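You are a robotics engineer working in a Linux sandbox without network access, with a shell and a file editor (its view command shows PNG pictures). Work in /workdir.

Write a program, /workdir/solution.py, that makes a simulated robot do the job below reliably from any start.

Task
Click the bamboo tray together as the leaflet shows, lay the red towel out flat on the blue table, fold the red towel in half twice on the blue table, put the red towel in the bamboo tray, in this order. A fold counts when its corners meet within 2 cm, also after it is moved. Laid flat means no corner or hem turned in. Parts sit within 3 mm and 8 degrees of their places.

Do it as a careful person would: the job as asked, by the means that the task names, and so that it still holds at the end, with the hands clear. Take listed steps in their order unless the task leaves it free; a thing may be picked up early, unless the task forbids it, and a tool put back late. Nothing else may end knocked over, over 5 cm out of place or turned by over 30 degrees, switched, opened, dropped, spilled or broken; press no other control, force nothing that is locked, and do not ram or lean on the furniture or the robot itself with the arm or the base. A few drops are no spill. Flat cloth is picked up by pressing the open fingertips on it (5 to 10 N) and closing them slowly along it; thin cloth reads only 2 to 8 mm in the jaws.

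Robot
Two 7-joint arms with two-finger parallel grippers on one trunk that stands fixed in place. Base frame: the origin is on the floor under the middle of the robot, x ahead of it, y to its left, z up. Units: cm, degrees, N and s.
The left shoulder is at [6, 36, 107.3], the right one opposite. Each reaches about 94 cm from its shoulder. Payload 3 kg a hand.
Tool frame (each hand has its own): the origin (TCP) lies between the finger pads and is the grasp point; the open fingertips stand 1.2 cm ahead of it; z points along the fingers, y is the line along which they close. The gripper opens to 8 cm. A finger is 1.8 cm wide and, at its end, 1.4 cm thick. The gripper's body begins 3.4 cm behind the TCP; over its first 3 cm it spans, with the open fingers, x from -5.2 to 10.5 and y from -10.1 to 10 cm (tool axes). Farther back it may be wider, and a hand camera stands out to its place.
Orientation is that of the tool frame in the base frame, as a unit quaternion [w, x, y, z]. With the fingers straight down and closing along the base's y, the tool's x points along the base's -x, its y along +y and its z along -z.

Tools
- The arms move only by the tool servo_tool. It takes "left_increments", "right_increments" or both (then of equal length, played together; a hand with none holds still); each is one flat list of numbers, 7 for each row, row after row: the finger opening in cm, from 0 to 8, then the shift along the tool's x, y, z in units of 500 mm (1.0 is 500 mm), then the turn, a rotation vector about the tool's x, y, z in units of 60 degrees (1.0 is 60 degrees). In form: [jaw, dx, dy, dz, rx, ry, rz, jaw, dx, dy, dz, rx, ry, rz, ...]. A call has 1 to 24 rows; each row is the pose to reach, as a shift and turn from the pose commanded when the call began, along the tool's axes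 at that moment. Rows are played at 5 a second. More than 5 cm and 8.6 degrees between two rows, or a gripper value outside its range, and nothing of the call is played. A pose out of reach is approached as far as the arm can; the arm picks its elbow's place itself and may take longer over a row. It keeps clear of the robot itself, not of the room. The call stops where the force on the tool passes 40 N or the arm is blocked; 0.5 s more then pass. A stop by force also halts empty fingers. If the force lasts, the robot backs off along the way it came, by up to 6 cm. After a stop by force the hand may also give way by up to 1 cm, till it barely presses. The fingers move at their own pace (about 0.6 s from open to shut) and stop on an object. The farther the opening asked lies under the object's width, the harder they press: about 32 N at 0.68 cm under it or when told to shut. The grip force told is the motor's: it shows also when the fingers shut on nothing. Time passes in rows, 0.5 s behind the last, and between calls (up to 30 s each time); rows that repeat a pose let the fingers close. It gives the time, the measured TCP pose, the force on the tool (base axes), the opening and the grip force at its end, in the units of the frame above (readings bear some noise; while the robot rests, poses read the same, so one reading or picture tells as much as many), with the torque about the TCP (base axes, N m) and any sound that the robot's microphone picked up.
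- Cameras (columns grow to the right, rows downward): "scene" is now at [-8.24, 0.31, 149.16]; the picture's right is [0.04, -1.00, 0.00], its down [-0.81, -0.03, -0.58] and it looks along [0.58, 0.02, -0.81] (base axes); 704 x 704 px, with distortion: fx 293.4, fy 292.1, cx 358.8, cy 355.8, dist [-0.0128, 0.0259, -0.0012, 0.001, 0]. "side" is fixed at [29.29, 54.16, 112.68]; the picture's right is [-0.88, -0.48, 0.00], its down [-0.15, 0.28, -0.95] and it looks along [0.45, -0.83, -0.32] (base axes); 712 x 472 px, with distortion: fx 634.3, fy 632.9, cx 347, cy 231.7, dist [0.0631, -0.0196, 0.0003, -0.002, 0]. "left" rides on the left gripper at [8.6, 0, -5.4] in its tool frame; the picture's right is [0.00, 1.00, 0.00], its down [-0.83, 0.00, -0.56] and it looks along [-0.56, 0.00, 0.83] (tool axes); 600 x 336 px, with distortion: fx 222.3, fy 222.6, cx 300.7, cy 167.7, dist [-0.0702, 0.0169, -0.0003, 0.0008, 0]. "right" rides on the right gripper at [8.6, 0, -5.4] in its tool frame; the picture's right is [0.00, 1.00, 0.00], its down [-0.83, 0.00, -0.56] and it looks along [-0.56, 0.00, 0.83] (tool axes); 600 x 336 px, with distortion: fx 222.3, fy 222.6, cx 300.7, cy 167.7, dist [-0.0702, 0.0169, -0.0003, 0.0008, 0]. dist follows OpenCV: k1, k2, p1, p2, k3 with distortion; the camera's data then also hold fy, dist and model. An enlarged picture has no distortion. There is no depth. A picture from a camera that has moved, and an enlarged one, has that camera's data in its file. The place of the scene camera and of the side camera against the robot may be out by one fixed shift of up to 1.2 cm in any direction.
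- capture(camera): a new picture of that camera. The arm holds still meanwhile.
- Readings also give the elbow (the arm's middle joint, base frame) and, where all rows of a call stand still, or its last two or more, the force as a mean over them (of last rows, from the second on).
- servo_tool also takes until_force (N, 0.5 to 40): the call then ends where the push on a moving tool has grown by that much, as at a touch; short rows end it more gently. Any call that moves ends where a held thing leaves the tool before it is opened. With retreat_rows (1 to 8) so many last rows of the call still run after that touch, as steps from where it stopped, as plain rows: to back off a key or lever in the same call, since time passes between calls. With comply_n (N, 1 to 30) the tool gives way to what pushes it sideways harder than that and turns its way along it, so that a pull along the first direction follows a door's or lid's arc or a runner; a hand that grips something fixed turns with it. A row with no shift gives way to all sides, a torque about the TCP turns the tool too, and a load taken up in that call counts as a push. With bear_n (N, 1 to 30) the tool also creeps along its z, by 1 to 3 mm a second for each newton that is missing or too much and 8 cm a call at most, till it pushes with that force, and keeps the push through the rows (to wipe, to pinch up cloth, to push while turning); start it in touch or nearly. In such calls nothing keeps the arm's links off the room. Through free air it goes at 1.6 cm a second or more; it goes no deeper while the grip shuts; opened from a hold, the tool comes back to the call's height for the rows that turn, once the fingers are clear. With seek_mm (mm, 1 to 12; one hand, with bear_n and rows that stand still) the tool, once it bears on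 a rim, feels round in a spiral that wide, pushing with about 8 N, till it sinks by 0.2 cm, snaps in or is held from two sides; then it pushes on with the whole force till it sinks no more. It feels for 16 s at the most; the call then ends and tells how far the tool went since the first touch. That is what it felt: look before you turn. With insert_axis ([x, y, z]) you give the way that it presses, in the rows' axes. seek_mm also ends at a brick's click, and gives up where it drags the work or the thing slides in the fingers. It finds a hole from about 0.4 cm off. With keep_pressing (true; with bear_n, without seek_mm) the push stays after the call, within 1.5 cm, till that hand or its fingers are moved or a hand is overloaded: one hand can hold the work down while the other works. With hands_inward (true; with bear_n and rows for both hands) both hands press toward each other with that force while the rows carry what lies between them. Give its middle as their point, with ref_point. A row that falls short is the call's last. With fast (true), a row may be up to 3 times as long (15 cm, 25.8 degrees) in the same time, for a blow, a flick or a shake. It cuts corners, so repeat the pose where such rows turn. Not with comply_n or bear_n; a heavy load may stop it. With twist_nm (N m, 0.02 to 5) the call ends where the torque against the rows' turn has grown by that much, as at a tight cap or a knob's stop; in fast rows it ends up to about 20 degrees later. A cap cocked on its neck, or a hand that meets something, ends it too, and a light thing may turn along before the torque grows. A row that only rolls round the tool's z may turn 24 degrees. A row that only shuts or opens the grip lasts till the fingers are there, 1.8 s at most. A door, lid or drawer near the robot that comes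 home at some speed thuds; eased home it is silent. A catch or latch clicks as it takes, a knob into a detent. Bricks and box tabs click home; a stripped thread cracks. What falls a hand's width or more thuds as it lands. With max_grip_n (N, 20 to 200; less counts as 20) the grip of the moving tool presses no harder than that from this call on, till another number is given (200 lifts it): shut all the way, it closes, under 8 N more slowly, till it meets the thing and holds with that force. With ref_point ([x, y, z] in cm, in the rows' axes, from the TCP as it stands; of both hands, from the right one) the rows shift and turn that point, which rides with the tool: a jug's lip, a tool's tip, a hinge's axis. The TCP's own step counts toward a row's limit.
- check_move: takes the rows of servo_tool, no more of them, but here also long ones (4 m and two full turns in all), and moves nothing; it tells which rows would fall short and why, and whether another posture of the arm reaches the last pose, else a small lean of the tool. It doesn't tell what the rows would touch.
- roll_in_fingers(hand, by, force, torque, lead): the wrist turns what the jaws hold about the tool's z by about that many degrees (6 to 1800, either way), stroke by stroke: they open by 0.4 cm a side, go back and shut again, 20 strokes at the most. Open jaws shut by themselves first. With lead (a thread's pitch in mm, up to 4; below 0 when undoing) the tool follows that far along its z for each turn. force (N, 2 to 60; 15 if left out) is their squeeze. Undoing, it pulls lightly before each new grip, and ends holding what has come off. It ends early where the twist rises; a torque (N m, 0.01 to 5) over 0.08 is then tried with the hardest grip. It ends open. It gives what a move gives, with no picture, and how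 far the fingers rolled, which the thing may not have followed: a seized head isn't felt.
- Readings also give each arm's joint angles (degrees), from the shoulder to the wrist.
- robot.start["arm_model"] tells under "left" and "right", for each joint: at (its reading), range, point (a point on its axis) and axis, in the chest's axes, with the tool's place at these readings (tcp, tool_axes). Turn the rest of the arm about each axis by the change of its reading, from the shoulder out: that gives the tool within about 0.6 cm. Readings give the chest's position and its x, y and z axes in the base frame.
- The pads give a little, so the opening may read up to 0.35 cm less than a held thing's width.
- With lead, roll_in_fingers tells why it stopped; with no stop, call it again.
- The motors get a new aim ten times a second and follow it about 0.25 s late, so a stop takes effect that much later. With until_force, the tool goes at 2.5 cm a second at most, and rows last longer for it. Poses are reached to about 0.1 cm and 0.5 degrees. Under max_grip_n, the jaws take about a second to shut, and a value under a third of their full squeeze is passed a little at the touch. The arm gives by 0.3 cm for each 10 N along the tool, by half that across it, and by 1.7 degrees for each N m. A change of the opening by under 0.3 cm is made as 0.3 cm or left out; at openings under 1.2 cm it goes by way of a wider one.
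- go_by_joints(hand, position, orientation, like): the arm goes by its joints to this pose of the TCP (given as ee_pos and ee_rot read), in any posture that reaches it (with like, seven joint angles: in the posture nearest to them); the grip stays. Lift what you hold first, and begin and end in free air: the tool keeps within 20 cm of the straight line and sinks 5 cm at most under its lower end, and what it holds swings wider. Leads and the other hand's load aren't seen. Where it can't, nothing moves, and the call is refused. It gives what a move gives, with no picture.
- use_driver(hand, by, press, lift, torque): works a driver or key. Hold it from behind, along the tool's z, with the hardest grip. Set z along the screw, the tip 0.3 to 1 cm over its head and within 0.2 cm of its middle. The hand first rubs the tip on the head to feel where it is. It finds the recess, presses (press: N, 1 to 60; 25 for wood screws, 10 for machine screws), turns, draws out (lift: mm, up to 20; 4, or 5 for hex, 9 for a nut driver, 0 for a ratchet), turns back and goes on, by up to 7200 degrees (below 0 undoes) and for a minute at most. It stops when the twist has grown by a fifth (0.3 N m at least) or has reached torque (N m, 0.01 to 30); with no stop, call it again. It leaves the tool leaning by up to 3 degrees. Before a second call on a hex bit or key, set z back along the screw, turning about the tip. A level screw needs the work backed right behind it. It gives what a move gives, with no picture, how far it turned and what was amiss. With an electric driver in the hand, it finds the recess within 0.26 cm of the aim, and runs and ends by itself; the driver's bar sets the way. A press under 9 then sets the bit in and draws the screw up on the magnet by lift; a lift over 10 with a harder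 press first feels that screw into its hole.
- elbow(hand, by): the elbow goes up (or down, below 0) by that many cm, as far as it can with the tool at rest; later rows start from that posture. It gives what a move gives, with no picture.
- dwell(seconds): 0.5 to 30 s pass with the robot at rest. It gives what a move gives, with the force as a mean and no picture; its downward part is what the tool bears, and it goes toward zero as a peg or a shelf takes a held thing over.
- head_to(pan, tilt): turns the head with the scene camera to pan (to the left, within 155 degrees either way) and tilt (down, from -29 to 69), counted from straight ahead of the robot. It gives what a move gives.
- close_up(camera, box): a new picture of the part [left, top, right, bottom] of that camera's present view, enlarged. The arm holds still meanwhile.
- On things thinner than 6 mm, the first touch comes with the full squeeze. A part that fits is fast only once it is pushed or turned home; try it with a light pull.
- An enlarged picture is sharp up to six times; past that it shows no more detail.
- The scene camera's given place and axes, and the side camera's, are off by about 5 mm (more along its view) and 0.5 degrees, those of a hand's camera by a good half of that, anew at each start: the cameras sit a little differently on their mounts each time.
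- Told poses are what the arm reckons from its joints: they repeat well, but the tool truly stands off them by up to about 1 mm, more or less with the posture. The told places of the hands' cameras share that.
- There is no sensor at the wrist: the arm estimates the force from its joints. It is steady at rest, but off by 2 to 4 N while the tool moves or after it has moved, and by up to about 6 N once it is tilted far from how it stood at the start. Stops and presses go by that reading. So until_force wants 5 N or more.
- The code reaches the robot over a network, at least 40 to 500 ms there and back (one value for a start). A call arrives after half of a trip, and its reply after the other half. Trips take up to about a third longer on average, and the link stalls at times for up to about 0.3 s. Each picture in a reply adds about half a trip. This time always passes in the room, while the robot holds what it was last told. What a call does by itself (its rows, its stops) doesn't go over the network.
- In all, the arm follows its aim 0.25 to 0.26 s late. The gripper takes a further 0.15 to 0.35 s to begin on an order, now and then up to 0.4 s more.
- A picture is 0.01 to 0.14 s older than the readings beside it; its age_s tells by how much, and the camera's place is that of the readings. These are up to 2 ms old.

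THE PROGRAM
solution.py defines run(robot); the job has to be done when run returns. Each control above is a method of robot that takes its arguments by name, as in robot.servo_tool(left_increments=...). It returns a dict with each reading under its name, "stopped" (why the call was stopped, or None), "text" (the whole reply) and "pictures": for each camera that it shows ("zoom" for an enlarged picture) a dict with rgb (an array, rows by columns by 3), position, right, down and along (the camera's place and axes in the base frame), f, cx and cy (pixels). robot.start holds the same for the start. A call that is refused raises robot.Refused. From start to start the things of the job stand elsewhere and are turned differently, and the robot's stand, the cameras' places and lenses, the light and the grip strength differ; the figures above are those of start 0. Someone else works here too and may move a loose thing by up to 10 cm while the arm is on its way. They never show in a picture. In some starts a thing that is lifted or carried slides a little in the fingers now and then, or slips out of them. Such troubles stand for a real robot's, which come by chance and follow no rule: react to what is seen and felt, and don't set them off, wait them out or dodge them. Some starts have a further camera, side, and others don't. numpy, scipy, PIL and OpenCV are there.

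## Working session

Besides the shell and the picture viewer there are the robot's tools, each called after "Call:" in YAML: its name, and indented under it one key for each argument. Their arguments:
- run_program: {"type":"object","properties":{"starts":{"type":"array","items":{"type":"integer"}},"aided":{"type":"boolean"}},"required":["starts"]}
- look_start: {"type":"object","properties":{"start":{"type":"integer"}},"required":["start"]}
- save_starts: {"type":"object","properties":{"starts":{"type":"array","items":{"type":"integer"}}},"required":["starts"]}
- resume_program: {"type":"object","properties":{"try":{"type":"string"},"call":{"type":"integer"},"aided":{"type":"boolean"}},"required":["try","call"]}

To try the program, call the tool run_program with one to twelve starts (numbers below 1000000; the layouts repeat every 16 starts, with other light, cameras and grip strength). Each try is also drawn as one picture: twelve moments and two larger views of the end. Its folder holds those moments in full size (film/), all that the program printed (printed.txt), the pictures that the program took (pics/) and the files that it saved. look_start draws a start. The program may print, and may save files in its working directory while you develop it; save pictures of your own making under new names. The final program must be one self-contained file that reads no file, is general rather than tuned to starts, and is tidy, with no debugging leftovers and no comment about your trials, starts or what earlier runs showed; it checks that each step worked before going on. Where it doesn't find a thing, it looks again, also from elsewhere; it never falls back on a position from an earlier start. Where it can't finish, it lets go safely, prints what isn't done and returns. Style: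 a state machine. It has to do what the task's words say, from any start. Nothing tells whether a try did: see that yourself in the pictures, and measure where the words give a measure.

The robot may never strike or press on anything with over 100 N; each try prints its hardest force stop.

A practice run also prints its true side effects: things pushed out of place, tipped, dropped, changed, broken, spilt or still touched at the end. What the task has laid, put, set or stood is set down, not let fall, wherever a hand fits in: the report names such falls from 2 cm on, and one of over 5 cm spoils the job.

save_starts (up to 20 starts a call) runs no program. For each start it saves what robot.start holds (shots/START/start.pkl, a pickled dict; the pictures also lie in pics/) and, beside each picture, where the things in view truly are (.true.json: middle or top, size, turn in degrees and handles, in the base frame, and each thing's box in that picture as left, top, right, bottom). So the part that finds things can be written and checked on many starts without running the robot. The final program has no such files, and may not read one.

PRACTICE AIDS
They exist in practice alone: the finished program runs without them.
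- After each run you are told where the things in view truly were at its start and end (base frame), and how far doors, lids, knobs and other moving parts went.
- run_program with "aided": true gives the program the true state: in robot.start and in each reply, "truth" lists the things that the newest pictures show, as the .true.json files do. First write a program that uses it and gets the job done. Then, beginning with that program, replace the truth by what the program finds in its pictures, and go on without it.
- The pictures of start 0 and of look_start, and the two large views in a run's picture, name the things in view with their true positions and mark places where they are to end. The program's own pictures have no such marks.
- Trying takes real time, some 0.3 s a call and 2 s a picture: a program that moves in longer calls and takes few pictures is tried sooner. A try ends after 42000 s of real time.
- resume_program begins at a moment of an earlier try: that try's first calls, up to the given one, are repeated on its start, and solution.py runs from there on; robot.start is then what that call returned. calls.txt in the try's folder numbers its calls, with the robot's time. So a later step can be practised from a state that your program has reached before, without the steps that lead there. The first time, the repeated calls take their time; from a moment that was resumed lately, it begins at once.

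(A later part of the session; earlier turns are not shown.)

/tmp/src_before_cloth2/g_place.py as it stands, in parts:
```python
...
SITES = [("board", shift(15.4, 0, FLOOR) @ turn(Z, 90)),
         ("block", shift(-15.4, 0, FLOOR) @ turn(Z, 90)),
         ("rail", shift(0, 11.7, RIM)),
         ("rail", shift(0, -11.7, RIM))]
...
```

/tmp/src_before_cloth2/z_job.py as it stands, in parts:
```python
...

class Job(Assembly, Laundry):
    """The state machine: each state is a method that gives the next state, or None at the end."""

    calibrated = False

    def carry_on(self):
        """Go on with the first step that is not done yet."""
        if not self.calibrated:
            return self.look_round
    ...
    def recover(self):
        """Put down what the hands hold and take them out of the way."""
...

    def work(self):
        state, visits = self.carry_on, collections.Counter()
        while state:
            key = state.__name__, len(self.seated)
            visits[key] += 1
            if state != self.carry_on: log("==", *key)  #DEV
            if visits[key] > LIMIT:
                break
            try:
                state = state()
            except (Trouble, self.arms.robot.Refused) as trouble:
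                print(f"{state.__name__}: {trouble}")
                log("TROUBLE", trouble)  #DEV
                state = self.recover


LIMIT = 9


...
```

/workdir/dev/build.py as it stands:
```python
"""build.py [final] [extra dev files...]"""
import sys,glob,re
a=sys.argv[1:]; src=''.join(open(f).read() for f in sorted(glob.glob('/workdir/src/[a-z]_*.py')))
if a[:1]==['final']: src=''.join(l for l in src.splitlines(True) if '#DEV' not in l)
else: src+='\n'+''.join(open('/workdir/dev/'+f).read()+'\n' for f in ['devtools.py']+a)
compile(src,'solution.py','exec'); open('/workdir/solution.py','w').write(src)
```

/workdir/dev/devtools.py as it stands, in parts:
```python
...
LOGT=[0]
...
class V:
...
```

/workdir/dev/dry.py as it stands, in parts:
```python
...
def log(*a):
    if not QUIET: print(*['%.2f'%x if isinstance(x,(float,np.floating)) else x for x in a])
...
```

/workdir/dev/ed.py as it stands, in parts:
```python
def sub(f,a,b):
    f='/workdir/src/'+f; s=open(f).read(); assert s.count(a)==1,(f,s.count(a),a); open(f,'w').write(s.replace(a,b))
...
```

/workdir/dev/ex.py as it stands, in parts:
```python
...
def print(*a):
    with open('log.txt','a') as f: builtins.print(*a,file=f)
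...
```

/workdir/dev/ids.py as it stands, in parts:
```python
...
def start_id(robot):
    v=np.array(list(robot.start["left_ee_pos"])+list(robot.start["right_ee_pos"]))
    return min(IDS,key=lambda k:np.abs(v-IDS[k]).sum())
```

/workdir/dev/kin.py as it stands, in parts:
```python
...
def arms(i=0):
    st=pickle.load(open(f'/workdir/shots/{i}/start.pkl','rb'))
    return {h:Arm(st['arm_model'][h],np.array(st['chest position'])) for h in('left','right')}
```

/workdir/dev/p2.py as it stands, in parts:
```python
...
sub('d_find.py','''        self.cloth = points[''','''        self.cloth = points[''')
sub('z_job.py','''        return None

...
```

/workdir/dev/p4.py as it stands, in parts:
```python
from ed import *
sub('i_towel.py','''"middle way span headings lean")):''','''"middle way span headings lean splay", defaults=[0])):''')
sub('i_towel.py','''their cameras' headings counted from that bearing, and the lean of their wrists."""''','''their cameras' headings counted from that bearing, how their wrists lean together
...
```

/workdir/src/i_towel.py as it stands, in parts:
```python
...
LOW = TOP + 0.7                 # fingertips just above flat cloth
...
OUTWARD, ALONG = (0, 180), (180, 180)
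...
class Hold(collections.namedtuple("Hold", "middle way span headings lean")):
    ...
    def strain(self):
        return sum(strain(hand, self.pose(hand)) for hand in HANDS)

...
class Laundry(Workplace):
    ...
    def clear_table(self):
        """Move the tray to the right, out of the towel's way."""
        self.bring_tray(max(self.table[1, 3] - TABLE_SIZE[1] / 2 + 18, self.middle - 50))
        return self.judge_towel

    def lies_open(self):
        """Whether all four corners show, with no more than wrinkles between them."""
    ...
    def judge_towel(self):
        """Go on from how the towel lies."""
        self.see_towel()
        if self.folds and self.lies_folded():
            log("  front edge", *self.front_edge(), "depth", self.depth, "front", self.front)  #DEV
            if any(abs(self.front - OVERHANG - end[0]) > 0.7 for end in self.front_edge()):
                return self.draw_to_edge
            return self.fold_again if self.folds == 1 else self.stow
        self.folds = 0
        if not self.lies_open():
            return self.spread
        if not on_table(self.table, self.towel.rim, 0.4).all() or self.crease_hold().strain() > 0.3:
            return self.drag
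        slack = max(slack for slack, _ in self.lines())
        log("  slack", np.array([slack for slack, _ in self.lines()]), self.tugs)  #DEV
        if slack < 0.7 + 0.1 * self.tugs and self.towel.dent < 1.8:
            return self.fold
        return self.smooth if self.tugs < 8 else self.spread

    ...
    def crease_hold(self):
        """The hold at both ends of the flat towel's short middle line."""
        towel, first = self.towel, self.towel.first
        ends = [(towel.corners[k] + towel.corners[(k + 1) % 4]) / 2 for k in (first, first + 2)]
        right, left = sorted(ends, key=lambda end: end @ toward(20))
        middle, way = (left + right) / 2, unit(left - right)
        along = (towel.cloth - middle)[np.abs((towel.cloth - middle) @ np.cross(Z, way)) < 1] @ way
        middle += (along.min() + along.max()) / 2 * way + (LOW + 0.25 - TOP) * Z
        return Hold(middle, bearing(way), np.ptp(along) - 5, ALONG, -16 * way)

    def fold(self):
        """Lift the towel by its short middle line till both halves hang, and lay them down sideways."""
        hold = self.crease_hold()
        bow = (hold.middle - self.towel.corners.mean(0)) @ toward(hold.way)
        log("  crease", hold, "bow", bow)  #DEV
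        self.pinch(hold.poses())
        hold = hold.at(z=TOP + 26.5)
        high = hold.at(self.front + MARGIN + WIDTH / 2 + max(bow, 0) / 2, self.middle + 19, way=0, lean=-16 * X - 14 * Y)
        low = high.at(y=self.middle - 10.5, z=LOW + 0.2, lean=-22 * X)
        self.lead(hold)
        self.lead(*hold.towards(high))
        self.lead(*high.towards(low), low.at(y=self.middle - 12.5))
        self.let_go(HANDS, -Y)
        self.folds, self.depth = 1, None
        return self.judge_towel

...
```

```bash
cd /workdir/dev && cat ed.py && python3 - <<'E'
from ed import *
sub('z_job.py','''    def work(self):
        state, visits = self.carry_on, collections.Counter()
        while state:
            key = state.__name__, len(self.seated)
            visits[key] += 1
            if state != self.carry_on: log("==", *key)  #DEV
            if visits[key] > LIMIT:
                break
            try:
                state = state()
            except (Trouble, self.arms.robot.Refused) as trouble:
                print(f"{state.__name__}: {trouble}")
                log("TROUBLE", trouble)  #DEV
                state = self.recover


LIMIT = 9
''','''    def give_up(self):
        """Say what is left to do, and leave the work in a safe state."""
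        steps = [f"click in the {kind}" for k, (kind, _) in enumerate(SITES) if k not in self.seated]
        steps += ["lay the towel flat", "fold it", "fold it again", "put it in the tray"][self.folds + bool(self.folds):]
        print("Not done: " + ", ".join(steps) + ".")
        try:
            self.recover()
        except (Trouble, self.arms.robot.Refused) as trouble:
            print(f"The hands could not be taken clear: {trouble}")

    def work(self):
        state, visits = self.carry_on, collections.Counter()
        while state:
            key = state.__name__, len(self.seated)
            visits[key] += state not in (self.carry_on, self.judge_towel, self.smooth)
            if state not in (self.carry_on, self.judge_towel): log("==", *key)  #DEV
            if V.over(self): return  #DEV
            if visits[key] > ATTEMPTS:
                return self.give_up()
            try:
                state = state()
            except (Trouble, self.arms.robot.Refused) as trouble:
                print(f"{state.__name__}: {trouble}")
                log("TROUBLE", trouble)  #DEV
                state = self.recover
''')
sub('z_job.py','''class Job(''','''ATTEMPTS = 9                    # how often one step is tried


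class Job(''')
sub('i_towel.py','np.ptp(along) - 5, ALONG, -16 * way)','np.ptp(along) - 5, ALONG, -19 * way)')
sub('i_towel.py','z=LOW + 0.2, lean=-22 * X)','z=LOW + 0.25, lean=-21 * X + 7 * Y)')
sub('i_towel.py','self.crease_hold().strain() > 0.3','self.crease_hold().strain() > 0.6')
sub('i_towel.py','''        return self.judge_towel

    def lies_open''','''        V.begin(self)  #DEV
        return self.judge_towel

    def lies_open''')
E
cat >> devtools.py <<'E'
    t0=None; cap=420
    @staticmethod
    def begin(job):
        if V.t0 is None: V.t0=LOGT[0]; log('CLOTH begins')
    @staticmethod
    def over(job):
        if V.t0 is not None and LOGT[0]>V.t0+V.cap: log('CAPPED'); return True
E
cat > x3.py <<'E'
def run(robot):
    import time
    t=time.time(); i=start_id(robot); V.lay='A' if i in (0,1,2,4,6,9) else 'B'; log('start',i,V.lay)
    try: Job(robot).work()
    except Exception as e: log(traceback.format_exc()[-700:])
    log('END real',time.time()-t,'cpu',time.process_time())
E
cd .. && python3 dev/dry.py q
```

```text
def sub(f,a,b):
    f='/workdir/src/'+f; s=open(f).read(); assert s.count(a)==1,(f,s.count(a),a); open(f,'w').write(s.replace(a,b))
def between(f,a,b,new):
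    f='/workdir/src/'+f; s=open(f).read(); i=s.index(a); j=s.index(b,i+1) if b else len(s); open(f,'w').write(s[:i]+new+s[j:])
##### 45.3 -15 flat A
== fold 0
   BODY fold left 0.3 [80.4   1.71 76.06]
   BODY fold left 0.3 [80.4  -0.29 76.06]
   BODY fold left 0.3 [80.4  -0.29 76.06]
   BODY fold left 0.5 [80.4  -1.62 76.23]
== draw_to_edge 24
== fold_again 36
== draw_to_edge 71
== stow 83
113 {('fold', 'left'): (np.float64(1.3), array([80., -4., 77.]), -28), ('judge_towel', 'left'): (np.float64(1.1), array([80., -4., 96.]), -28), ('fold_again', 'left'): (np.float64(0.8), array([43., 22., 87.]), 69), ('stow', 'left'): (np.float64(0.8), array([43., 22., 87.]), 69)}
##### 30.3 -5 turned A
== drag 0
== fold 15
   BODY fold left 0.3 [65.3  -9.24 76.06]
   BODY fold left 0.3 [ 65.3  -11.24  76.06]
   BODY fold left 0.3 [ 65.3  -11.24  76.06]
   BODY fold left 0.5 [ 65.3  -12.57  76.23]
== draw_to_edge 39
== fold_again 51
== draw_to_edge 85
== stow 97
126 {('fold_again', 'left'): (np.float64(0.9), array([28., 11., 87.]), 41), ('stow', 'left'): (np.float64(0.9), array([28., 11., 87.]), 41), ('stow', 'right'): (np.float64(1.5), array([ 36., -41.,  88.]), 100)}
##### 40.3 5 heap A
== spread 0
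== smooth 52
== fold 64
   BODY fold left 0.3 [75.3  -1.94 76.06]
   BODY fold left 0.3 [75.3  -3.94 76.06]
   BODY fold left 0.3 [75.3  -3.94 76.06]
   BODY fold left 0.5 [75.3  -5.27 76.23]
== draw_to_edge 88
== fold_again 100
== draw_to_edge 134
== stow 146
175 {('fold', 'left'): (np.float64(0.4), array([75., -8., 77.]), -32), ('judge_towel', 'left'): (np.float64(0.3), array([75., -8., 96.]), -32), ('fold_again', 'left'): (np.float64(1.5), array([38., 18., 87.]), 61), ('stow', 'left'): (np.float64(1.5), array([38., 18., 87.]), 61)}
##### 40.3 -15 heap B
== spread 0
== smooth 54
== fold 66
   BODY fold left 0.3 [75.3  -1.94 76.06]
   BODY fold left 0.3 [75.3  -3.94 76.06]
   BODY fold left 0.3 [75.3  -3.94 76.06]
   BODY fold left 0.5 [75.3  -5.27 76.23]
== draw_to_edge 90
== fold_again 102
== draw_to_edge 136
== stow 148
177 {('fold', 'left'): (np.float64(0.4), array([75., -8., 77.]), -32), ('judge_towel', 'left'): (np.float64(0.3), array([75., -8., 96.]), -32), ('fold_again', 'left'): (np.float64(1.5), array([38., 18., 87.]), 61), ('stow', 'left'): (np.float64(1.5), array([38., 18., 87.]), 61)}
##### 35.3 0 heap B
== spread 0
== smooth 54
== fold 67
   BODY fold left 0.3 [70.3  -5.59 76.06]
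   BODY fold left 0.3 [70.3  -7.59 76.06]
   BODY fold left 0.3 [70.3  -7.59 76.06]
   BODY fold left 0.5 [70.3  -8.92 76.23]
== draw_to_edge 91
== fold_again 102
== draw_to_edge 137
== stow 148
178 {('fold_again', 'left'): (np.float64(1.6), array([33., 15., 87.]), 52), ('stow', 'left'): (np.float64(1.6), array([33., 15., 87.]), 52)}
##### 45.3 -5 heap B
== spread 0
== smooth 55
== fold 67
   BODY fold left 0.3 [80.3   1.71 76.06]
   BODY fold left 0.3 [80.3  -0.29 76.06]
   BODY fold left 0.3 [80.3  -0.29 76.06]
   BODY fold left 0.5 [80.3  -1.62 76.23]
== draw_to_edge 91
== fold_again 103
== draw_to_edge 138
== stow 151
180 {('spread', 'left'): (np.float64(0.5), array([76.,  7., 76.]), 67), ('spread', 'right'): (np.float64(1.2), array([81., -3., 76.]), 156), ('judge_towel', 'right'): (np.float64(0.5), array([81., -7., 96.]), 159), ('fold', 'left'): (np.float64(1.2), array([80., -4., 77.]), -28), ('judge_towel', 'left'): (np.float64(1.1), array([80., -4., 96.]), -28), ('fold_again', 'left'): (np.float64(0.8), array([43., 22., 87.]), 69), ('stow', 'left'): (np.float64(0.8), array([43., 22., 87.]), 69)}
##### 45.3 -5 turned B
== drag 0
== spread 0
== smooth 35
== fold 47
   BODY fold left 0.3 [80.3   1.71 76.06]
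   BODY fold left 0.3 [80.3  -0.29 76.06]
   BODY fold left 0.3 [80.3  -0.29 76.06]
   BODY fold left 0.5 [80.3  -1.62 76.23]
== draw_to_edge 71
== fold_again 83
== draw_to_edge 118
== stow 130
160 {('spread', 'right'): (np.float64(1.2), array([81., -3., 76.]), -24), ('judge_towel', 'right'): (np.float64(0.5), array([81., -7., 96.]), -21), ('fold', 'left'): (np.float64(1.2), array([80., -4., 77.]), -28), ('judge_towel', 'left'): (np.float64(1.1), array([80., -4., 96.]), -28), ('fold_again', 'left'): (np.float64(0.8), array([43., 22., 87.]), 69), ('stow', 'left'): (np.float64(0.8), array([43., 22., 87.]), 69)}
```

```bash
cd /workdir && python3 dev/build.py ids.py x3.py
```

```text
(no output)
```

Call:
run_program:
  starts: [0,1,2,5,12,14,4,6,7,9,10,15]
  aided: true

```text
start 0: the program ran to its end; ended at 471 s after 190 calls; force stops 0; side effects: none; picture: runs/021_start0/film.png
truly, at the start (base frame, cm): bamboo tray middle [73.0, -53.0, 75.7], turned -104.0 degrees; back board middle [76.8, -27.6, 76.6], turned -92.0 degrees; name block middle [67.9, -29.5, 76.1], turned -69.0 degrees; black side rail middle [76.1, -12.9, 74.8], turned -117.0 degrees; black side rail middle [51.1, -20.6, 74.8], turned -170.0 degrees; red towel middle [68.8, 11.5, 74.1], its own corners [[49.5, -12.9, 74.1], [84.3, -14.3, 76.0], [87.9, 34.9, 74.1], [52.5, 37.0, 74.1]], 100% lying open; blue table top [81.5, -15.0, 74.0], turned -90.0 degrees; bamboo tray top [73.0, -53.0, 74.6], turned -104.0 degrees
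truly, at the end (base frame, cm): bamboo tray middle [65.6, -43.1, 75.7], turned -105.0 degrees; back board middle [80.5, -47.2, 77.2], turned -105.0 degrees; name block middle [68.0, -27.4, 76.1], turned -62.0 degrees; black side rail middle [76.1, -12.9, 74.8], turned -117.0 degrees; black side rail middle [50.9, -20.3, 74.8], turned -170.0 degrees; red towel middle [68.8, 11.5, 74.1], its own corners [[49.5, -12.9, 74.1], [84.3, -14.3, 76.0], [87.9, 34.9, 74.1], [52.5, 37.0, 74.1]], 100% lying open; blue table top [81.5, -15.0, 74.0], turned -90.0 degrees; bamboo tray top [65.6, -43.1, 74.6], turned -105.0 degrees
insert: the board has not gone down into its slot
pick: the right arm finds no posture: it found no way there; nothing moved
pick: the right arm finds no posture: it found no way there; nothing moved
pick: the right arm finds no posture: it found no way there; nothing moved
pick: the right arm finds no posture: it found no way there; nothing moved
pick: the right arm finds no posture: it found no way there; nothing moved
pick: the right arm finds no posture: it found no way there; nothing moved
pick: the right arm finds no posture: it found no way there; nothing moved
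pick: the right arm finds no posture: it found no way there; nothing moved
Not done: click in the board, click in the block, click in the rail, click in the rail, lay the towel flat, fold it, fold it again, put it in the tray.

start 1: the program ran to its end; ended at 72 s after 40 calls; force stops 0; side effects: none; picture: runs/021_start1/film.png
truly, at the start (base frame, cm): bamboo tray middle [58.2, -40.5, 75.7], turned 73.0 degrees; back board middle [66.3, -9.3, 76.7], turned -92.0 degrees; name block middle [56.6, -13.0, 76.1], turned -89.0 degrees; black side rail middle [74.2, -6.9, 74.8], turned 10.0 degrees; black side rail middle [40.4, -14.1, 75.7], turned -119.0 degrees; red towel middle [53.7, 18.4, 74.1], its own corners [[31.8, -3.6, 74.1], [66.9, -8.9, 74.1], [75.3, 39.5, 74.1], [40.2, 45.7, 74.1]], 100% lying open; blue table top [66.5, -5.0, 74.0], turned -90.0 degrees; bamboo tray top [58.2, -40.5, 74.6], turned 73.0 degrees
truly, at the end (base frame, cm): bamboo tray middle [58.2, -40.5, 75.7], turned 73.0 degrees; back board middle [48.4, -37.8, 75.2], turned -115.0 degrees; name block middle [56.6, -13.0, 76.1], turned -89.0 degrees; black side rail middle [74.2, -6.9, 74.8], turned 10.0 degrees; black side rail middle [40.4, -14.1, 75.7], turned -119.0 degrees; red towel middle [53.7, 18.4, 74.1], its own corners [[31.8, -3.6, 74.1], [66.8, -9.3, 74.1], [75.3, 39.5, 74.1], [40.2, 45.7, 74.1]], 100% lying open; blue table top [66.5, -5.0, 74.0], turned -90.0 degrees; bamboo tray top [58.2, -40.5, 74.6], turned 73.0 degrees
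align: a hand was stopped on its way: stopped in row 5 (right hand): the held thing left the tool; the commanded pose is now the measured one

start 2: the program ran to its end; ended at 103 s after 48 calls; force stops 0; side effects: none; picture: runs/021_start2/film.png
truly, at the start (base frame, cm): bamboo tray middle [66.9, -37.5, 75.7], turned 35.0 degrees; back board middle [64.8, -7.1, 76.6], turned -109.0 degrees; name block middle [71.9, -3.6, 76.2], turned -118.0 degrees; black side rail middle [50.4, -4.5, 74.8], turned 86.0 degrees; black side rail middle [49.9, -11.4, 74.8], turned 86.0 degrees; red towel middle [63.8, 24.8, 74.1], its own corners [[45.8, -0.7, 74.1], [81.2, -0.6, 74.1], [81.4, 49.2, 74.1], [45.9, 49.3, 74.1]], 100% lying open; blue table top [76.5, 0.0, 74.0], turned -90.0 degrees; bamboo tray top [66.9, -37.5, 74.6], turned 35.0 degrees; leaflet middle [100.6, -0.8, 87.3], turned -90.0 degrees
truly, at the end (base frame, cm): bamboo tray middle [66.4, -37.7, 75.7], turned 36.0 degrees; back board middle [57.4, -25.3, 77.2], turned -145.0 degrees; name block middle [71.9, -3.6, 76.2], turned -118.0 degrees; black side rail middle [50.4, -4.5, 74.8], turned 86.0 degrees; black side rail middle [49.9, -11.4, 74.8], turned 86.0 degrees; red towel middle [63.8, 24.8, 74.1], its own corners [[45.8, -0.7, 74.1], [81.2, -0.6, 74.1], [81.4, 49.2, 74.1], [45.9, 49.3, 74.1]], 100% lying open; blue table top [76.5, 0.0, 74.0], turned -90.0 degrees; bamboo tray top [66.4, -37.7, 74.6], turned 36.0 degrees; leaflet middle [100.6, -0.8, 87.3], turned -90.0 degrees

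start 5: the program ran to its end; ended at 616 s after 304 calls; force stops 5, the hardest at 102 N; side effects: none; picture: runs/021_start5/film.png
truly, at the start (base frame, cm): bamboo tray middle [57.3, -37.8, 75.7], turned 75.0 degrees; back board middle [73.8, -6.5, 76.6], turned -96.0 degrees; name block middle [67.5, -9.2, 76.1], turned -56.0 degrees; black side rail middle [49.1, -0.9, 74.8], turned -136.0 degrees; black side rail middle [54.4, -14.7, 74.8], turned 115.0 degrees; red towel middle [57.6, 24.2, 74.1], its own corners [[47.7, -5.0, 75.8], [81.3, 4.8, 75.2], [67.5, 52.7, 74.1], [33.5, 42.6, 73.8]], 100% lying open; blue table top [71.5, 0.0, 74.0], turned -90.0 degrees; bamboo tray top [57.3, -37.8, 74.6], turned 75.0 degrees; leaflet middle [91.1, 0.8, 87.3], turned -85.0 degrees
truly, at the end (base frame, cm): bamboo tray middle [50.0, -45.1, 75.7], turned 1.0 degrees; back board middle [49.9, -29.7, 77.2], turned -180.0 degrees; name block middle [50.2, -60.5, 76.7], turned -179.0 degrees; black side rail middle [61.7, -45.0, 78.2], turned 1.0 degrees; black side rail middle [38.3, -45.2, 78.2], turned -179.0 degrees; red towel middle [62.3, 9.2, 74.2], its own corners [[46.5, -16.2, 74.1], [69.8, -11.5, 74.2], [69.9, 31.3, 74.3], [46.4, 33.2, 74.6]], 83% lying open; blue table top [71.5, 0.0, 74.0], turned -90.0 degrees; bamboo tray top [50.0, -45.1, 74.6], turned 1.0 degrees
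drag: the hands do not get through with the towel
spread: the towel has slipped out of the fingers
Not done: lay the towel flat, fold it, fold it again, put it in the tray.

start 12: the program ran to its end; ended at 553 s after 279 calls; force stops 0; side effects: none; picture: runs/021_start12/film.png
truly, at the start (base frame, cm): bamboo tray middle [65.8, -38.8, 75.7], turned 168.0 degrees; back board middle [78.6, -11.7, 76.6], turned -56.0 degrees; name block middle [48.2, 6.2, 76.1], turned -33.0 degrees; black side rail middle [64.0, 1.1, 74.8], turned 69.0 degrees; black side rail middle [62.1, -9.8, 74.8], turned -104.0 degrees; red towel middle [65.4, 23.8, 74.2], its own corners [[56.3, -5.3, 74.1], [89.8, 4.9, 74.1], [74.6, 52.5, 74.1], [40.9, 41.7, 74.1]], 100% lying open; blue table top [76.5, 0.0, 74.0], turned -90.0 degrees; bamboo tray top [65.8, -38.8, 74.6], turned 168.0 degrees
truly, at the end (base frame, cm): bamboo tray middle [54.7, -26.9, 75.7], turned -180.0 degrees; back board middle [54.6, -42.3, 77.2], turned 0.0 degrees; name block middle [54.7, -11.4, 76.7], turned 0.0 degrees; black side rail middle [66.4, -26.9, 78.2], turned 0.0 degrees; black side rail middle [43.0, -26.9, 78.2], turned 180.0 degrees; red towel middle [51.6, -28.0, 75.5], its own corners [[44.3, -15.5, 74.9], [46.2, -14.6, 74.8], [46.1, -14.9, 74.7], [45.3, -15.5, 75.2]], 24% lying open; blue table top [76.5, 0.0, 74.0], turned -90.0 degrees; bamboo tray top [54.7, -26.9, 74.6], turned -180.0 degrees

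start 14: the program ran to its end; ended at 513 s after 269 calls; force stops 0; side effects: none; picture: runs/021_start14/film.png
truly, at the start (base frame, cm): bamboo tray middle [75.2, -42.1, 75.7], turned 173.0 degrees; back board middle [83.8, -10.7, 76.6], turned -94.0 degrees; name block middle [72.6, -15.4, 76.1], turned 92.0 degrees; black side rail middle [58.5, -4.8, 74.8], turned 95.0 degrees; black side rail middle [61.2, -18.8, 74.8], turned -97.0 degrees; red towel middle [66.2, 19.3, 74.1], its own corners [[42.5, 3.4, 69.2], [71.1, -10.8, 74.1], [92.2, 34.5, 74.1], [59.8, 49.0, 74.1]], 100% lying open; blue table top [81.5, -5.0, 74.0], turned -90.0 degrees; bamboo tray top [75.2, -42.1, 74.6], turned 173.0 degrees; leaflet middle [99.9, -0.9, 87.3], turned -91.0 degrees
truly, at the end (base frame, cm): bamboo tray middle [59.7, -22.7, 75.7], turned -179.0 degrees; back board middle [59.9, -38.1, 77.2], turned -179.0 degrees; name block middle [59.5, -7.3, 76.7], turned 0.0 degrees; black side rail middle [71.4, -22.6, 78.2], turned 1.0 degrees; black side rail middle [48.0, -22.9, 78.2], turned -180.0 degrees; red towel middle [57.7, -22.6, 75.1], its own corners [[48.6, -11.4, 75.7], [49.4, -10.6, 74.9], [49.1, -10.7, 74.7], [49.8, -11.2, 75.4]], 28% lying open; blue table top [81.5, -5.0, 74.0], turned -90.0 degrees; bamboo tray top [59.7, -22.7, 74.6], turned -179.0 degrees

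start 4: the program ran to its end; ended at 607 s after 290 calls; force stops 0; side effects: none; picture: runs/021_start4/film.png
truly, at the start (base frame, cm): bamboo tray middle [60.2, -40.1, 75.7], turned 30.0 degrees; back board middle [67.3, -5.2, 76.6], turned -83.0 degrees; name block middle [72.2, -3.0, 76.1], turned -103.0 degrees; black side rail middle [46.3, -0.1, 74.8], turned -93.0 degrees; black side rail middle [57.2, -9.5, 74.8], turned 180.0 degrees; red towel middle [59.0, 20.1, 75.9], its own corners [[49.6, 30.2, 76.2], [51.1, 10.4, 74.1], [70.0, 12.7, 74.5], [70.1, 26.8, 74.1]], 23% lying open; blue table top [71.5, 0.0, 74.0], turned -90.0 degrees; bamboo tray top [60.2, -40.1, 74.6], turned 30.0 degrees; leaflet middle [92.3, 0.7, 87.3], turned -95.0 degrees
truly, at the end (base frame, cm): bamboo tray middle [50.1, -44.9, 75.7], turned 0.0 degrees; back board middle [50.0, -29.5, 77.2], turned -179.0 degrees; name block middle [50.2, -60.3, 76.7], turned -179.0 degrees; black side rail middle [38.4, -45.0, 78.2], turned -180.0 degrees; black side rail middle [61.8, -44.9, 78.2], turned 0.0 degrees; red towel middle [51.4, 9.2, 74.3], its own corners [[38.5, -9.9, 74.2], [61.4, -9.5, 74.1], [68.1, 33.3, 74.2], [38.6, 31.6, 74.8]], 83% lying open; blue table top [71.5, 0.0, 74.0], turned -90.0 degrees; bamboo tray top [50.1, -44.9, 74.6], turned 0.0 degrees
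Not done: lay the towel flat, fold it, fold it again, put it in the tray.

start 6: the program ran to its end; ended at 709 s after 304 calls; force stops 0; side effects: none; picture: runs/021_start6/film.png
truly, at the start (base frame, cm): bamboo tray middle [71.5, -47.8, 75.7], turned 87.0 degrees; back board middle [75.6, -14.5, 76.6], turned -64.0 degrees; name block middle [59.4, -23.1, 76.1], turned -168.0 degrees; black side rail middle [68.0, 1.6, 74.8], turned -95.0 degrees; black side rail middle [59.7, -13.1, 74.8], turned 65.0 degrees; red towel middle [64.0, 15.1, 75.9], its own corners [[54.6, 25.2, 76.2], [56.1, 5.4, 74.1], [75.0, 7.8, 74.5], [75.1, 21.8, 74.1]], 23% lying open; blue table top [76.5, -5.0, 74.0], turned -90.0 degrees; bamboo tray top [71.5, -47.8, 74.6], turned 87.0 degrees; leaflet middle [92.9, 1.9, 87.3], turned -83.0 degrees
truly, at the end (base frame, cm): bamboo tray middle [54.6, -41.4, 75.7], turned 1.0 degrees; back board middle [54.3, -26.0, 77.2], turned -179.0 degrees; name block middle [55.0, -56.9, 76.7], turned -178.0 degrees; black side rail middle [42.9, -41.7, 78.2], turned 1.0 degrees; black side rail middle [66.3, -41.2, 78.2], turned -179.0 degrees; red towel middle [55.7, 13.4, 74.3], its own corners [[47.6, -9.7, 74.3], [69.1, -6.6, 74.1], [70.4, 38.8, 74.1], [46.2, 36.0, 74.6]], 84% lying open; blue table top [76.5, -5.0, 74.0], turned -90.0 degrees; bamboo tray top [54.6, -41.4, 74.6], turned 1.0 degrees
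Not done: lay the towel flat, fold it, fold it again, put it in the tray.

start 7: the program ran to its end; ended at 106 s after 47 calls; force stops 0; side effects: none; picture: runs/021_start7/film.png
truly, at the start (base frame, cm): bamboo tray middle [56.5, -39.9, 75.7], turned 6.0 degrees; back board middle [71.9, -5.4, 76.6], turned -70.0 degrees; name block middle [62.8, -3.0, 76.1], turned 10.0 degrees; black side rail middle [57.9, -12.3, 74.8], turned -43.0 degrees; black side rail middle [48.9, 0.1, 74.8], turned -88.0 degrees; red towel middle [59.0, 15.1, 75.9], its own corners [[49.6, 25.2, 76.2], [51.1, 5.4, 74.1], [70.0, 7.7, 74.5], [70.1, 21.8, 74.1]], 23% lying open; blue table top [71.5, -5.0, 74.0], turned -90.0 degrees; bamboo tray top [56.5, -39.9, 74.6], turned 6.0 degrees; leaflet middle [89.6, -12.5, 87.3], turned -82.0 degrees
truly, at the end (base frame, cm): bamboo tray middle [56.5, -39.9, 75.7], turned 6.0 degrees; back board middle [55.3, -28.5, 77.2], turned -172.0 degrees; name block middle [62.8, -3.0, 76.1], turned 10.0 degrees; black side rail middle [57.9, -12.3, 74.8], turned -43.0 degrees; black side rail middle [48.9, 0.1, 74.8], turned -88.0 degrees; red towel middle [59.0, 15.1, 75.9], its own corners [[49.6, 25.2, 76.2], [51.1, 5.4, 74.1], [70.0, 7.7, 74.5], [70.1, 21.8, 74.1]], 23% lying open; blue table top [71.5, -5.0, 74.0], turned -90.0 degrees; bamboo tray top [56.5, -39.9, 74.6], turned 6.0 degrees; leaflet middle [89.6, -12.5, 87.3], turned -82.0 degrees
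align: a hand was stopped on its way: stopped in row 6 (right hand): the held thing left the tool; the commanded pose is now the measured one

start 9: the program ran to its end; ended at 508 s after 240 calls; force stops 0; side effects: none; picture: runs/021_start9/film.png
truly, at the start (base frame, cm): bamboo tray middle [68.0, -25.5, 75.7], turned -89.0 degrees; back board middle [76.1, 1.5, 76.6], turned -78.0 degrees; name block middle [71.4, -9.1, 76.1], turned -176.0 degrees; black side rail middle [64.1, 10.3, 74.8], turned 99.0 degrees; black side rail middle [51.6, -5.8, 75.7], turned -83.0 degrees; red towel middle [64.0, 25.1, 75.9], its own corners [[54.6, 35.2, 76.2], [56.1, 15.4, 74.1], [75.0, 17.7, 74.5], [75.1, 31.8, 74.1]], 23% lying open; blue table top [76.5, 5.0, 74.0], turned -90.0 degrees; bamboo tray top [68.0, -25.5, 74.6], turned -89.0 degrees; leaflet middle [91.2, 11.2, 87.3], turned -93.0 degrees
truly, at the end (base frame, cm): bamboo tray middle [62.1, -28.2, 75.7], turned -89.0 degrees; back board middle [77.5, -28.1, 77.2], turned -89.0 degrees; name block middle [46.8, -28.4, 76.7], turned -89.0 degrees; black side rail middle [62.3, -39.9, 78.2], turned -89.0 degrees; black side rail middle [62.1, -21.3, 75.4], turned 93.0 degrees; red towel middle [64.0, 25.1, 75.9], its own corners [[54.6, 35.2, 76.2], [56.1, 15.4, 74.1], [75.0, 17.8, 74.5], [75.1, 31.8, 74.1]], 23% lying open; blue table top [76.5, 5.0, 74.0], turned -90.0 degrees; bamboo tray top [62.1, -28.2, 74.6], turned -89.0 degrees
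align: a hand was stopped on its way: stopped in row 5 (right hand): the held thing left the tool; the commanded pose is now the measured one
align: a hand was stopped on its way: stopped in row 6 (right hand): the held thing left the tool; the commanded pose is now the measured one
pick: the rail is not squarely in the fingers
pick: the rail is not squarely in the fingers
pick: the fingers do not get down round the rail
pick: the fingers do not get down round the rail
pick: the fingers do not get down round the rail
pick: the fingers do not get down round the rail
pick: the fingers do not get down round the rail
pick: the fingers do not get down round the rail
pick: the fingers do not get down round the rail
Not done: click in the rail, lay the towel flat, fold it, fold it again, put it in the tray.

start 10: the program ran to its end; ended at 88 s after 48 calls; force stops 0; side effects: none; picture: runs/021_start10/film.png
truly, at the start (base frame, cm): bamboo tray middle [61.8, -47.8, 75.7], turned 172.0 degrees; back board middle [72.8, -8.7, 76.6], turned -81.0 degrees; name block middle [80.6, -15.3, 76.1], turned 27.0 degrees; black side rail middle [53.4, -20.7, 74.8], turned -115.0 degrees; black side rail middle [58.3, -5.4, 74.8], turned 95.0 degrees; red towel middle [64.0, 10.1, 75.9], its own corners [[54.6, 20.2, 76.2], [56.1, 0.4, 74.1], [75.0, 2.7, 74.5], [75.1, 16.8, 74.1]], 23% lying open; bamboo tray top [61.8, -47.8, 74.6], turned 172.0 degrees
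truly, at the end (base frame, cm): bamboo tray middle [61.3, -47.8, 75.7], turned 172.0 degrees; back board middle [59.0, -63.0, 77.2], turned 172.0 degrees; name block middle [80.6, -15.3, 76.1], turned 27.0 degrees; black side rail middle [53.4, -20.7, 74.8], turned -115.0 degrees; black side rail middle [58.3, -5.4, 74.8], turned 95.0 degrees; red towel middle [64.0, 10.1, 75.9], its own corners [[54.6, 20.2, 76.2], [56.1, 0.4, 74.1], [75.0, 2.7, 74.5], [75.1, 16.8, 74.1]], 23% lying open; blue table top [76.5, -10.0, 74.0], turned -90.0 degrees; bamboo tray top [61.3, -47.8, 74.6], turned 172.0 degrees; leaflet middle [96.5, -12.2, 87.3], turned -92.0 degrees

start 15: the program ran to its end; ended at 733 s after 342 calls; force stops 0; side effects: none; picture: runs/021_start15/film.png
truly, at the start (base frame, cm): bamboo tray middle [67.3, -50.5, 75.7], turned -105.0 degrees; back board middle [76.5, -15.5, 76.6], turned -115.0 degrees; name block middle [62.4, -28.2, 76.1], turned 123.0 degrees; black side rail middle [52.8, -10.2, 74.8], turned 79.0 degrees; black side rail middle [48.9, -25.7, 74.8], turned 131.0 degrees; red towel middle [64.0, 5.0, 75.9], its own corners [[54.7, 15.1, 76.2], [56.1, -4.6, 74.1], [75.0, -2.3, 74.5], [75.1, 11.8, 74.1]], 23% lying open; blue table top [76.5, -15.0, 74.0], turned -90.0 degrees; bamboo tray top [67.3, -50.5, 74.6], turned -105.0 degrees; leaflet middle [97.0, -10.9, 87.3], turned -89.0 degrees
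truly, at the end (base frame, cm): bamboo tray middle [54.7, -41.9, 75.7], turned -179.0 degrees; back board middle [55.0, -57.3, 77.2], turned -178.0 degrees; name block middle [54.4, -26.5, 76.7], turned -179.0 degrees; black side rail middle [66.4, -41.7, 78.2], turned -179.0 degrees; black side rail middle [43.0, -42.2, 78.2], turned -178.0 degrees; red towel middle [64.4, 12.0, 74.3], its own corners [[51.6, -15.6, 74.3], [75.2, -9.8, 74.3], [74.5, 35.6, 76.3], [45.4, 33.2, 74.5]], 86% lying open; blue table top [76.5, -15.0, 74.0], turned -90.0 degrees; bamboo tray top [54.7, -41.9, 74.6], turned -179.0 degrees
pick: the rail has slipped out of the fingers
smooth: a hand was stopped on its way: stopped in row 13 (left hand): the arm was blocked (arm near the other arm); the commanded pose is now the measured one
smooth: a hand was stopped on its way: stopped in row 13 (left hand): the arm was blocked (arm near the other arm); the commanded pose is now the measured one
smooth: the right hand does not reach its goal
smooth: a hand was stopped on its way: stopped in row 13 (left hand): the arm was blocked (arm near the other arm); the commanded pose is now the measured one
smooth: a hand was stopped on its way: stopped in row 13 (left hand): the arm was blocked (arm near the other arm); the commanded pose is now the measured one
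smooth: a hand was stopped on its way: stopped in row 13 (left hand): the arm was blocked (arm near the other arm); the commanded pose is now the measured one
smooth: the right hand does not reach its goal
```

```bash
cd /workdir && for s in 1 2 7 10; do echo "#### $s"; tail -n 22 runs/021_start$s/log.txt | cut -c1-230; done
```

```text
#### 1
  57.9      ! joints [] [] [('left', [34.98, 49.99, 107.94], [2, -46, -24, 155, -18, 70, -9]), ('right', [35.0, -50.01, 108.04], [-26, -42, 0, 155, 0, 67, -26])]
  57.9 == find_parts 0
  57.9   tray in view 11 1.64 [0.11 0.03 0.02] err [ 0.16 -0.   -0.07] yaw 0.4 tilt 0/0.0
  57.9   seen 12 board 0.74 [105.16 -38.04  74.  ] False err [-55.44 -12.15   1.4 ] yaw -77.6 tilt 90/0.0
  57.9   seen 13 board 1.18 [ 50.6  -38.92  75.2 ] True err [ 0.05 -0.    0.13] yaw -0.7 tilt 90/90.0
  57.9 == draw_tray_near 0
  57.9   effort 0.00
  57.9 == pick 0
  57.9   grasp [10.49 -0.91] [ 47.74 -38.87  75.95] [0. 0. 0.] 68.26
  71.5   close 14 0.98 [-0.17  0.    0.  ] err [-0.08 -0.   -0.13] yaw 0.2 tilt 90/90.0
  71.5 Traceback (most recent call last):
  File "solution.py", line 1792, in run
    try: Job(robot).work()
         ~~~~~~~~~~~~~~~^^
  File "solution.py", line 1723, in work
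    state = state()
  File "solution.py", line 1042, in pick
    hidden + self.seated_parts() + [(TRAY, self.tray)] * (floor == TOP))
                                   ~~~~~~~~~~~~~~~~~~~~^~~~~~~~~~~~~~~~
TypeError: can't multiply sequence by non-int of type 'numpy.bool'

  71.5 END real 194.79 cpu 22.28
#### 2
  79.6   home [ 0.52  0.03 -0.01  0.07  0.17 -0.  ] [-3.6 -1.9 12.1]
  84.4   seated 12 err [ 0.71  0.05 -0.  ] yaw 0.2 tilt 0/0.0 err [-0.03 -0.5  -0.07] yaw -0.8 tilt 0/0.0
  84.4 == find_parts 1
  88.0   tray in view 13 1.67 [0.03 0.61 0.33] err [ 0.    0.11 -0.07] yaw -0.5 tilt 0/0.0
  88.0   seen 14 block 1.63 [72.04 -3.5  74.  ] False err [ 0.15 -0.08 -0.1 ] yaw -0.6 tilt 1/0.0
  88.0 == draw_tray_near 1
  88.0   effort 0.00
  88.0 == pick 1
  88.0   grasp [0.19 3.6 ] [72.04 -3.5  77.7 ] [0. 0. 0.] 35.23
 102.1   close 15 0.95 [-0.04  0.07  0.58] err [ 0.11 -0.01 -0.1 ] yaw 0.0 tilt 1/0.0
 102.1 Traceback (most recent call last):
  File "solution.py", line 1792, in run
    try: Job(robot).work()
         ~~~~~~~~~~~~~~~^^
  File "solution.py", line 1723, in work
    state = state()
  File "solution.py", line 1042, in pick
    hidden + self.seated_parts() + [(TRAY, self.tray)] * (floor == TOP))
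                                   ~~~~~~~~~~~~~~~~~~~~^~~~~~~~~~~~~~~~
TypeError: can't multiply sequence by non-int of type 'numpy.bool'

 102.1 END real 276.79 cpu 20.08
#### 7
  60.5   seen 12 block 0.86 [62.74 -2.89 74.  ] False err [-0.04  0.12  0.  ] yaw -1.1 tilt 0/0.0
  60.5   seen 13 board 0.86 [ 52.04 -26.31  75.2 ] True err [-2.96 -2.    0.02] yaw -0.9 tilt 0/90.0
  60.5   seen 14 board 0.68 [108.96 -39.94  74.  ] False err [-54.85  -0.93  -0.6 ] yaw -21.0 tilt 0/0.0
  83.7   seen 16 board 0.74 [89.86 20.33 74.  ] False err [59.77 -2.46 -0.6 ] yaw 49.1 tilt 0/0.0
  95.0   seen 17 board 0.73 [107.93 -42.86  74.  ] False err [-54.55  -1.16  -0.6 ] yaw -24.5 tilt 0/0.0
  95.0 == draw_tray_near 0
  95.0   effort 0.00
  95.0 == pick 0
  95.0   grasp [ 9.15 -0.75] [ 52.36 -28.89  75.95] [0. 0. 0.] -1.62
 105.2   close 18 0.89 [-0.94  0.   -0.  ] err [-3.96 -2.   -0.75] yaw -1.7 tilt 0/90.0
 105.2 Traceback (most recent call last):
  File "solution.py", line 1792, in run
    try: Job(robot).work()
         ~~~~~~~~~~~~~~~^^
  File "solution.py", line 1723, in work
    state = state()
  File "solution.py", line 1042, in pick
    hidden + self.seated_parts() + [(TRAY, self.tray)] * (floor == TOP))
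                                   ~~~~~~~~~~~~~~~~~~~~^~~~~~~~~~~~~~~~
TypeError: can't multiply sequence by non-int of type 'numpy.bool'

 105.2 END real 296.51 cpu 44.96
#### 10
  66.8   home [ 0.44  0.01  0.06 -0.02 -0.32 -0.17] [-3.2  1.9 10.7]
  70.9   seated 12 err [ 0.57  0.03 -0.  ] yaw -0.1 tilt 0/0.0 err [-0.06  0.43 -0.07] yaw -0.1 tilt 0/0.0
  70.9 == find_parts 1
  73.5   tray in view 13 1.62 [ 0.07 -0.64 -0.38] err [ 0.01 -0.22 -0.07] yaw -0.5 tilt 0/0.0
  73.5   seen 14 block 1.39 [ 80.61 -15.33  74.  ] False err [-0.01 -0.03  0.  ] yaw -0.6 tilt 0/0.0
  73.5 == draw_tray_near 1
  73.5   effort 0.00
  73.5 == pick 1
  73.5   grasp [0.41 3.25] [ 80.61 -15.33  78.01] [  8.88 -17.92   0.  ] 10.89
  87.5   close 15 0.98 [ 0.09 -0.    0.43] err [ 0.08 -0.03  0.  ] yaw -0.2 tilt 0/0.0
  87.5 Traceback (most recent call last):
  File "solution.py", line 1792, in run
    try: Job(robot).work()
         ~~~~~~~~~~~~~~~^^
  File "solution.py", line 1723, in work
    state = state()
  File "solution.py", line 1042, in pick
    hidden + self.seated_parts() + [(TRAY, self.tray)] * (floor == TOP))
                                   ~~~~~~~~~~~~~~~~~~~~^~~~~~~~~~~~~~~~
TypeError: can't multiply sequence by non-int of type 'numpy.bool'

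  87.5 END real 244.63 cpu 22.29
```

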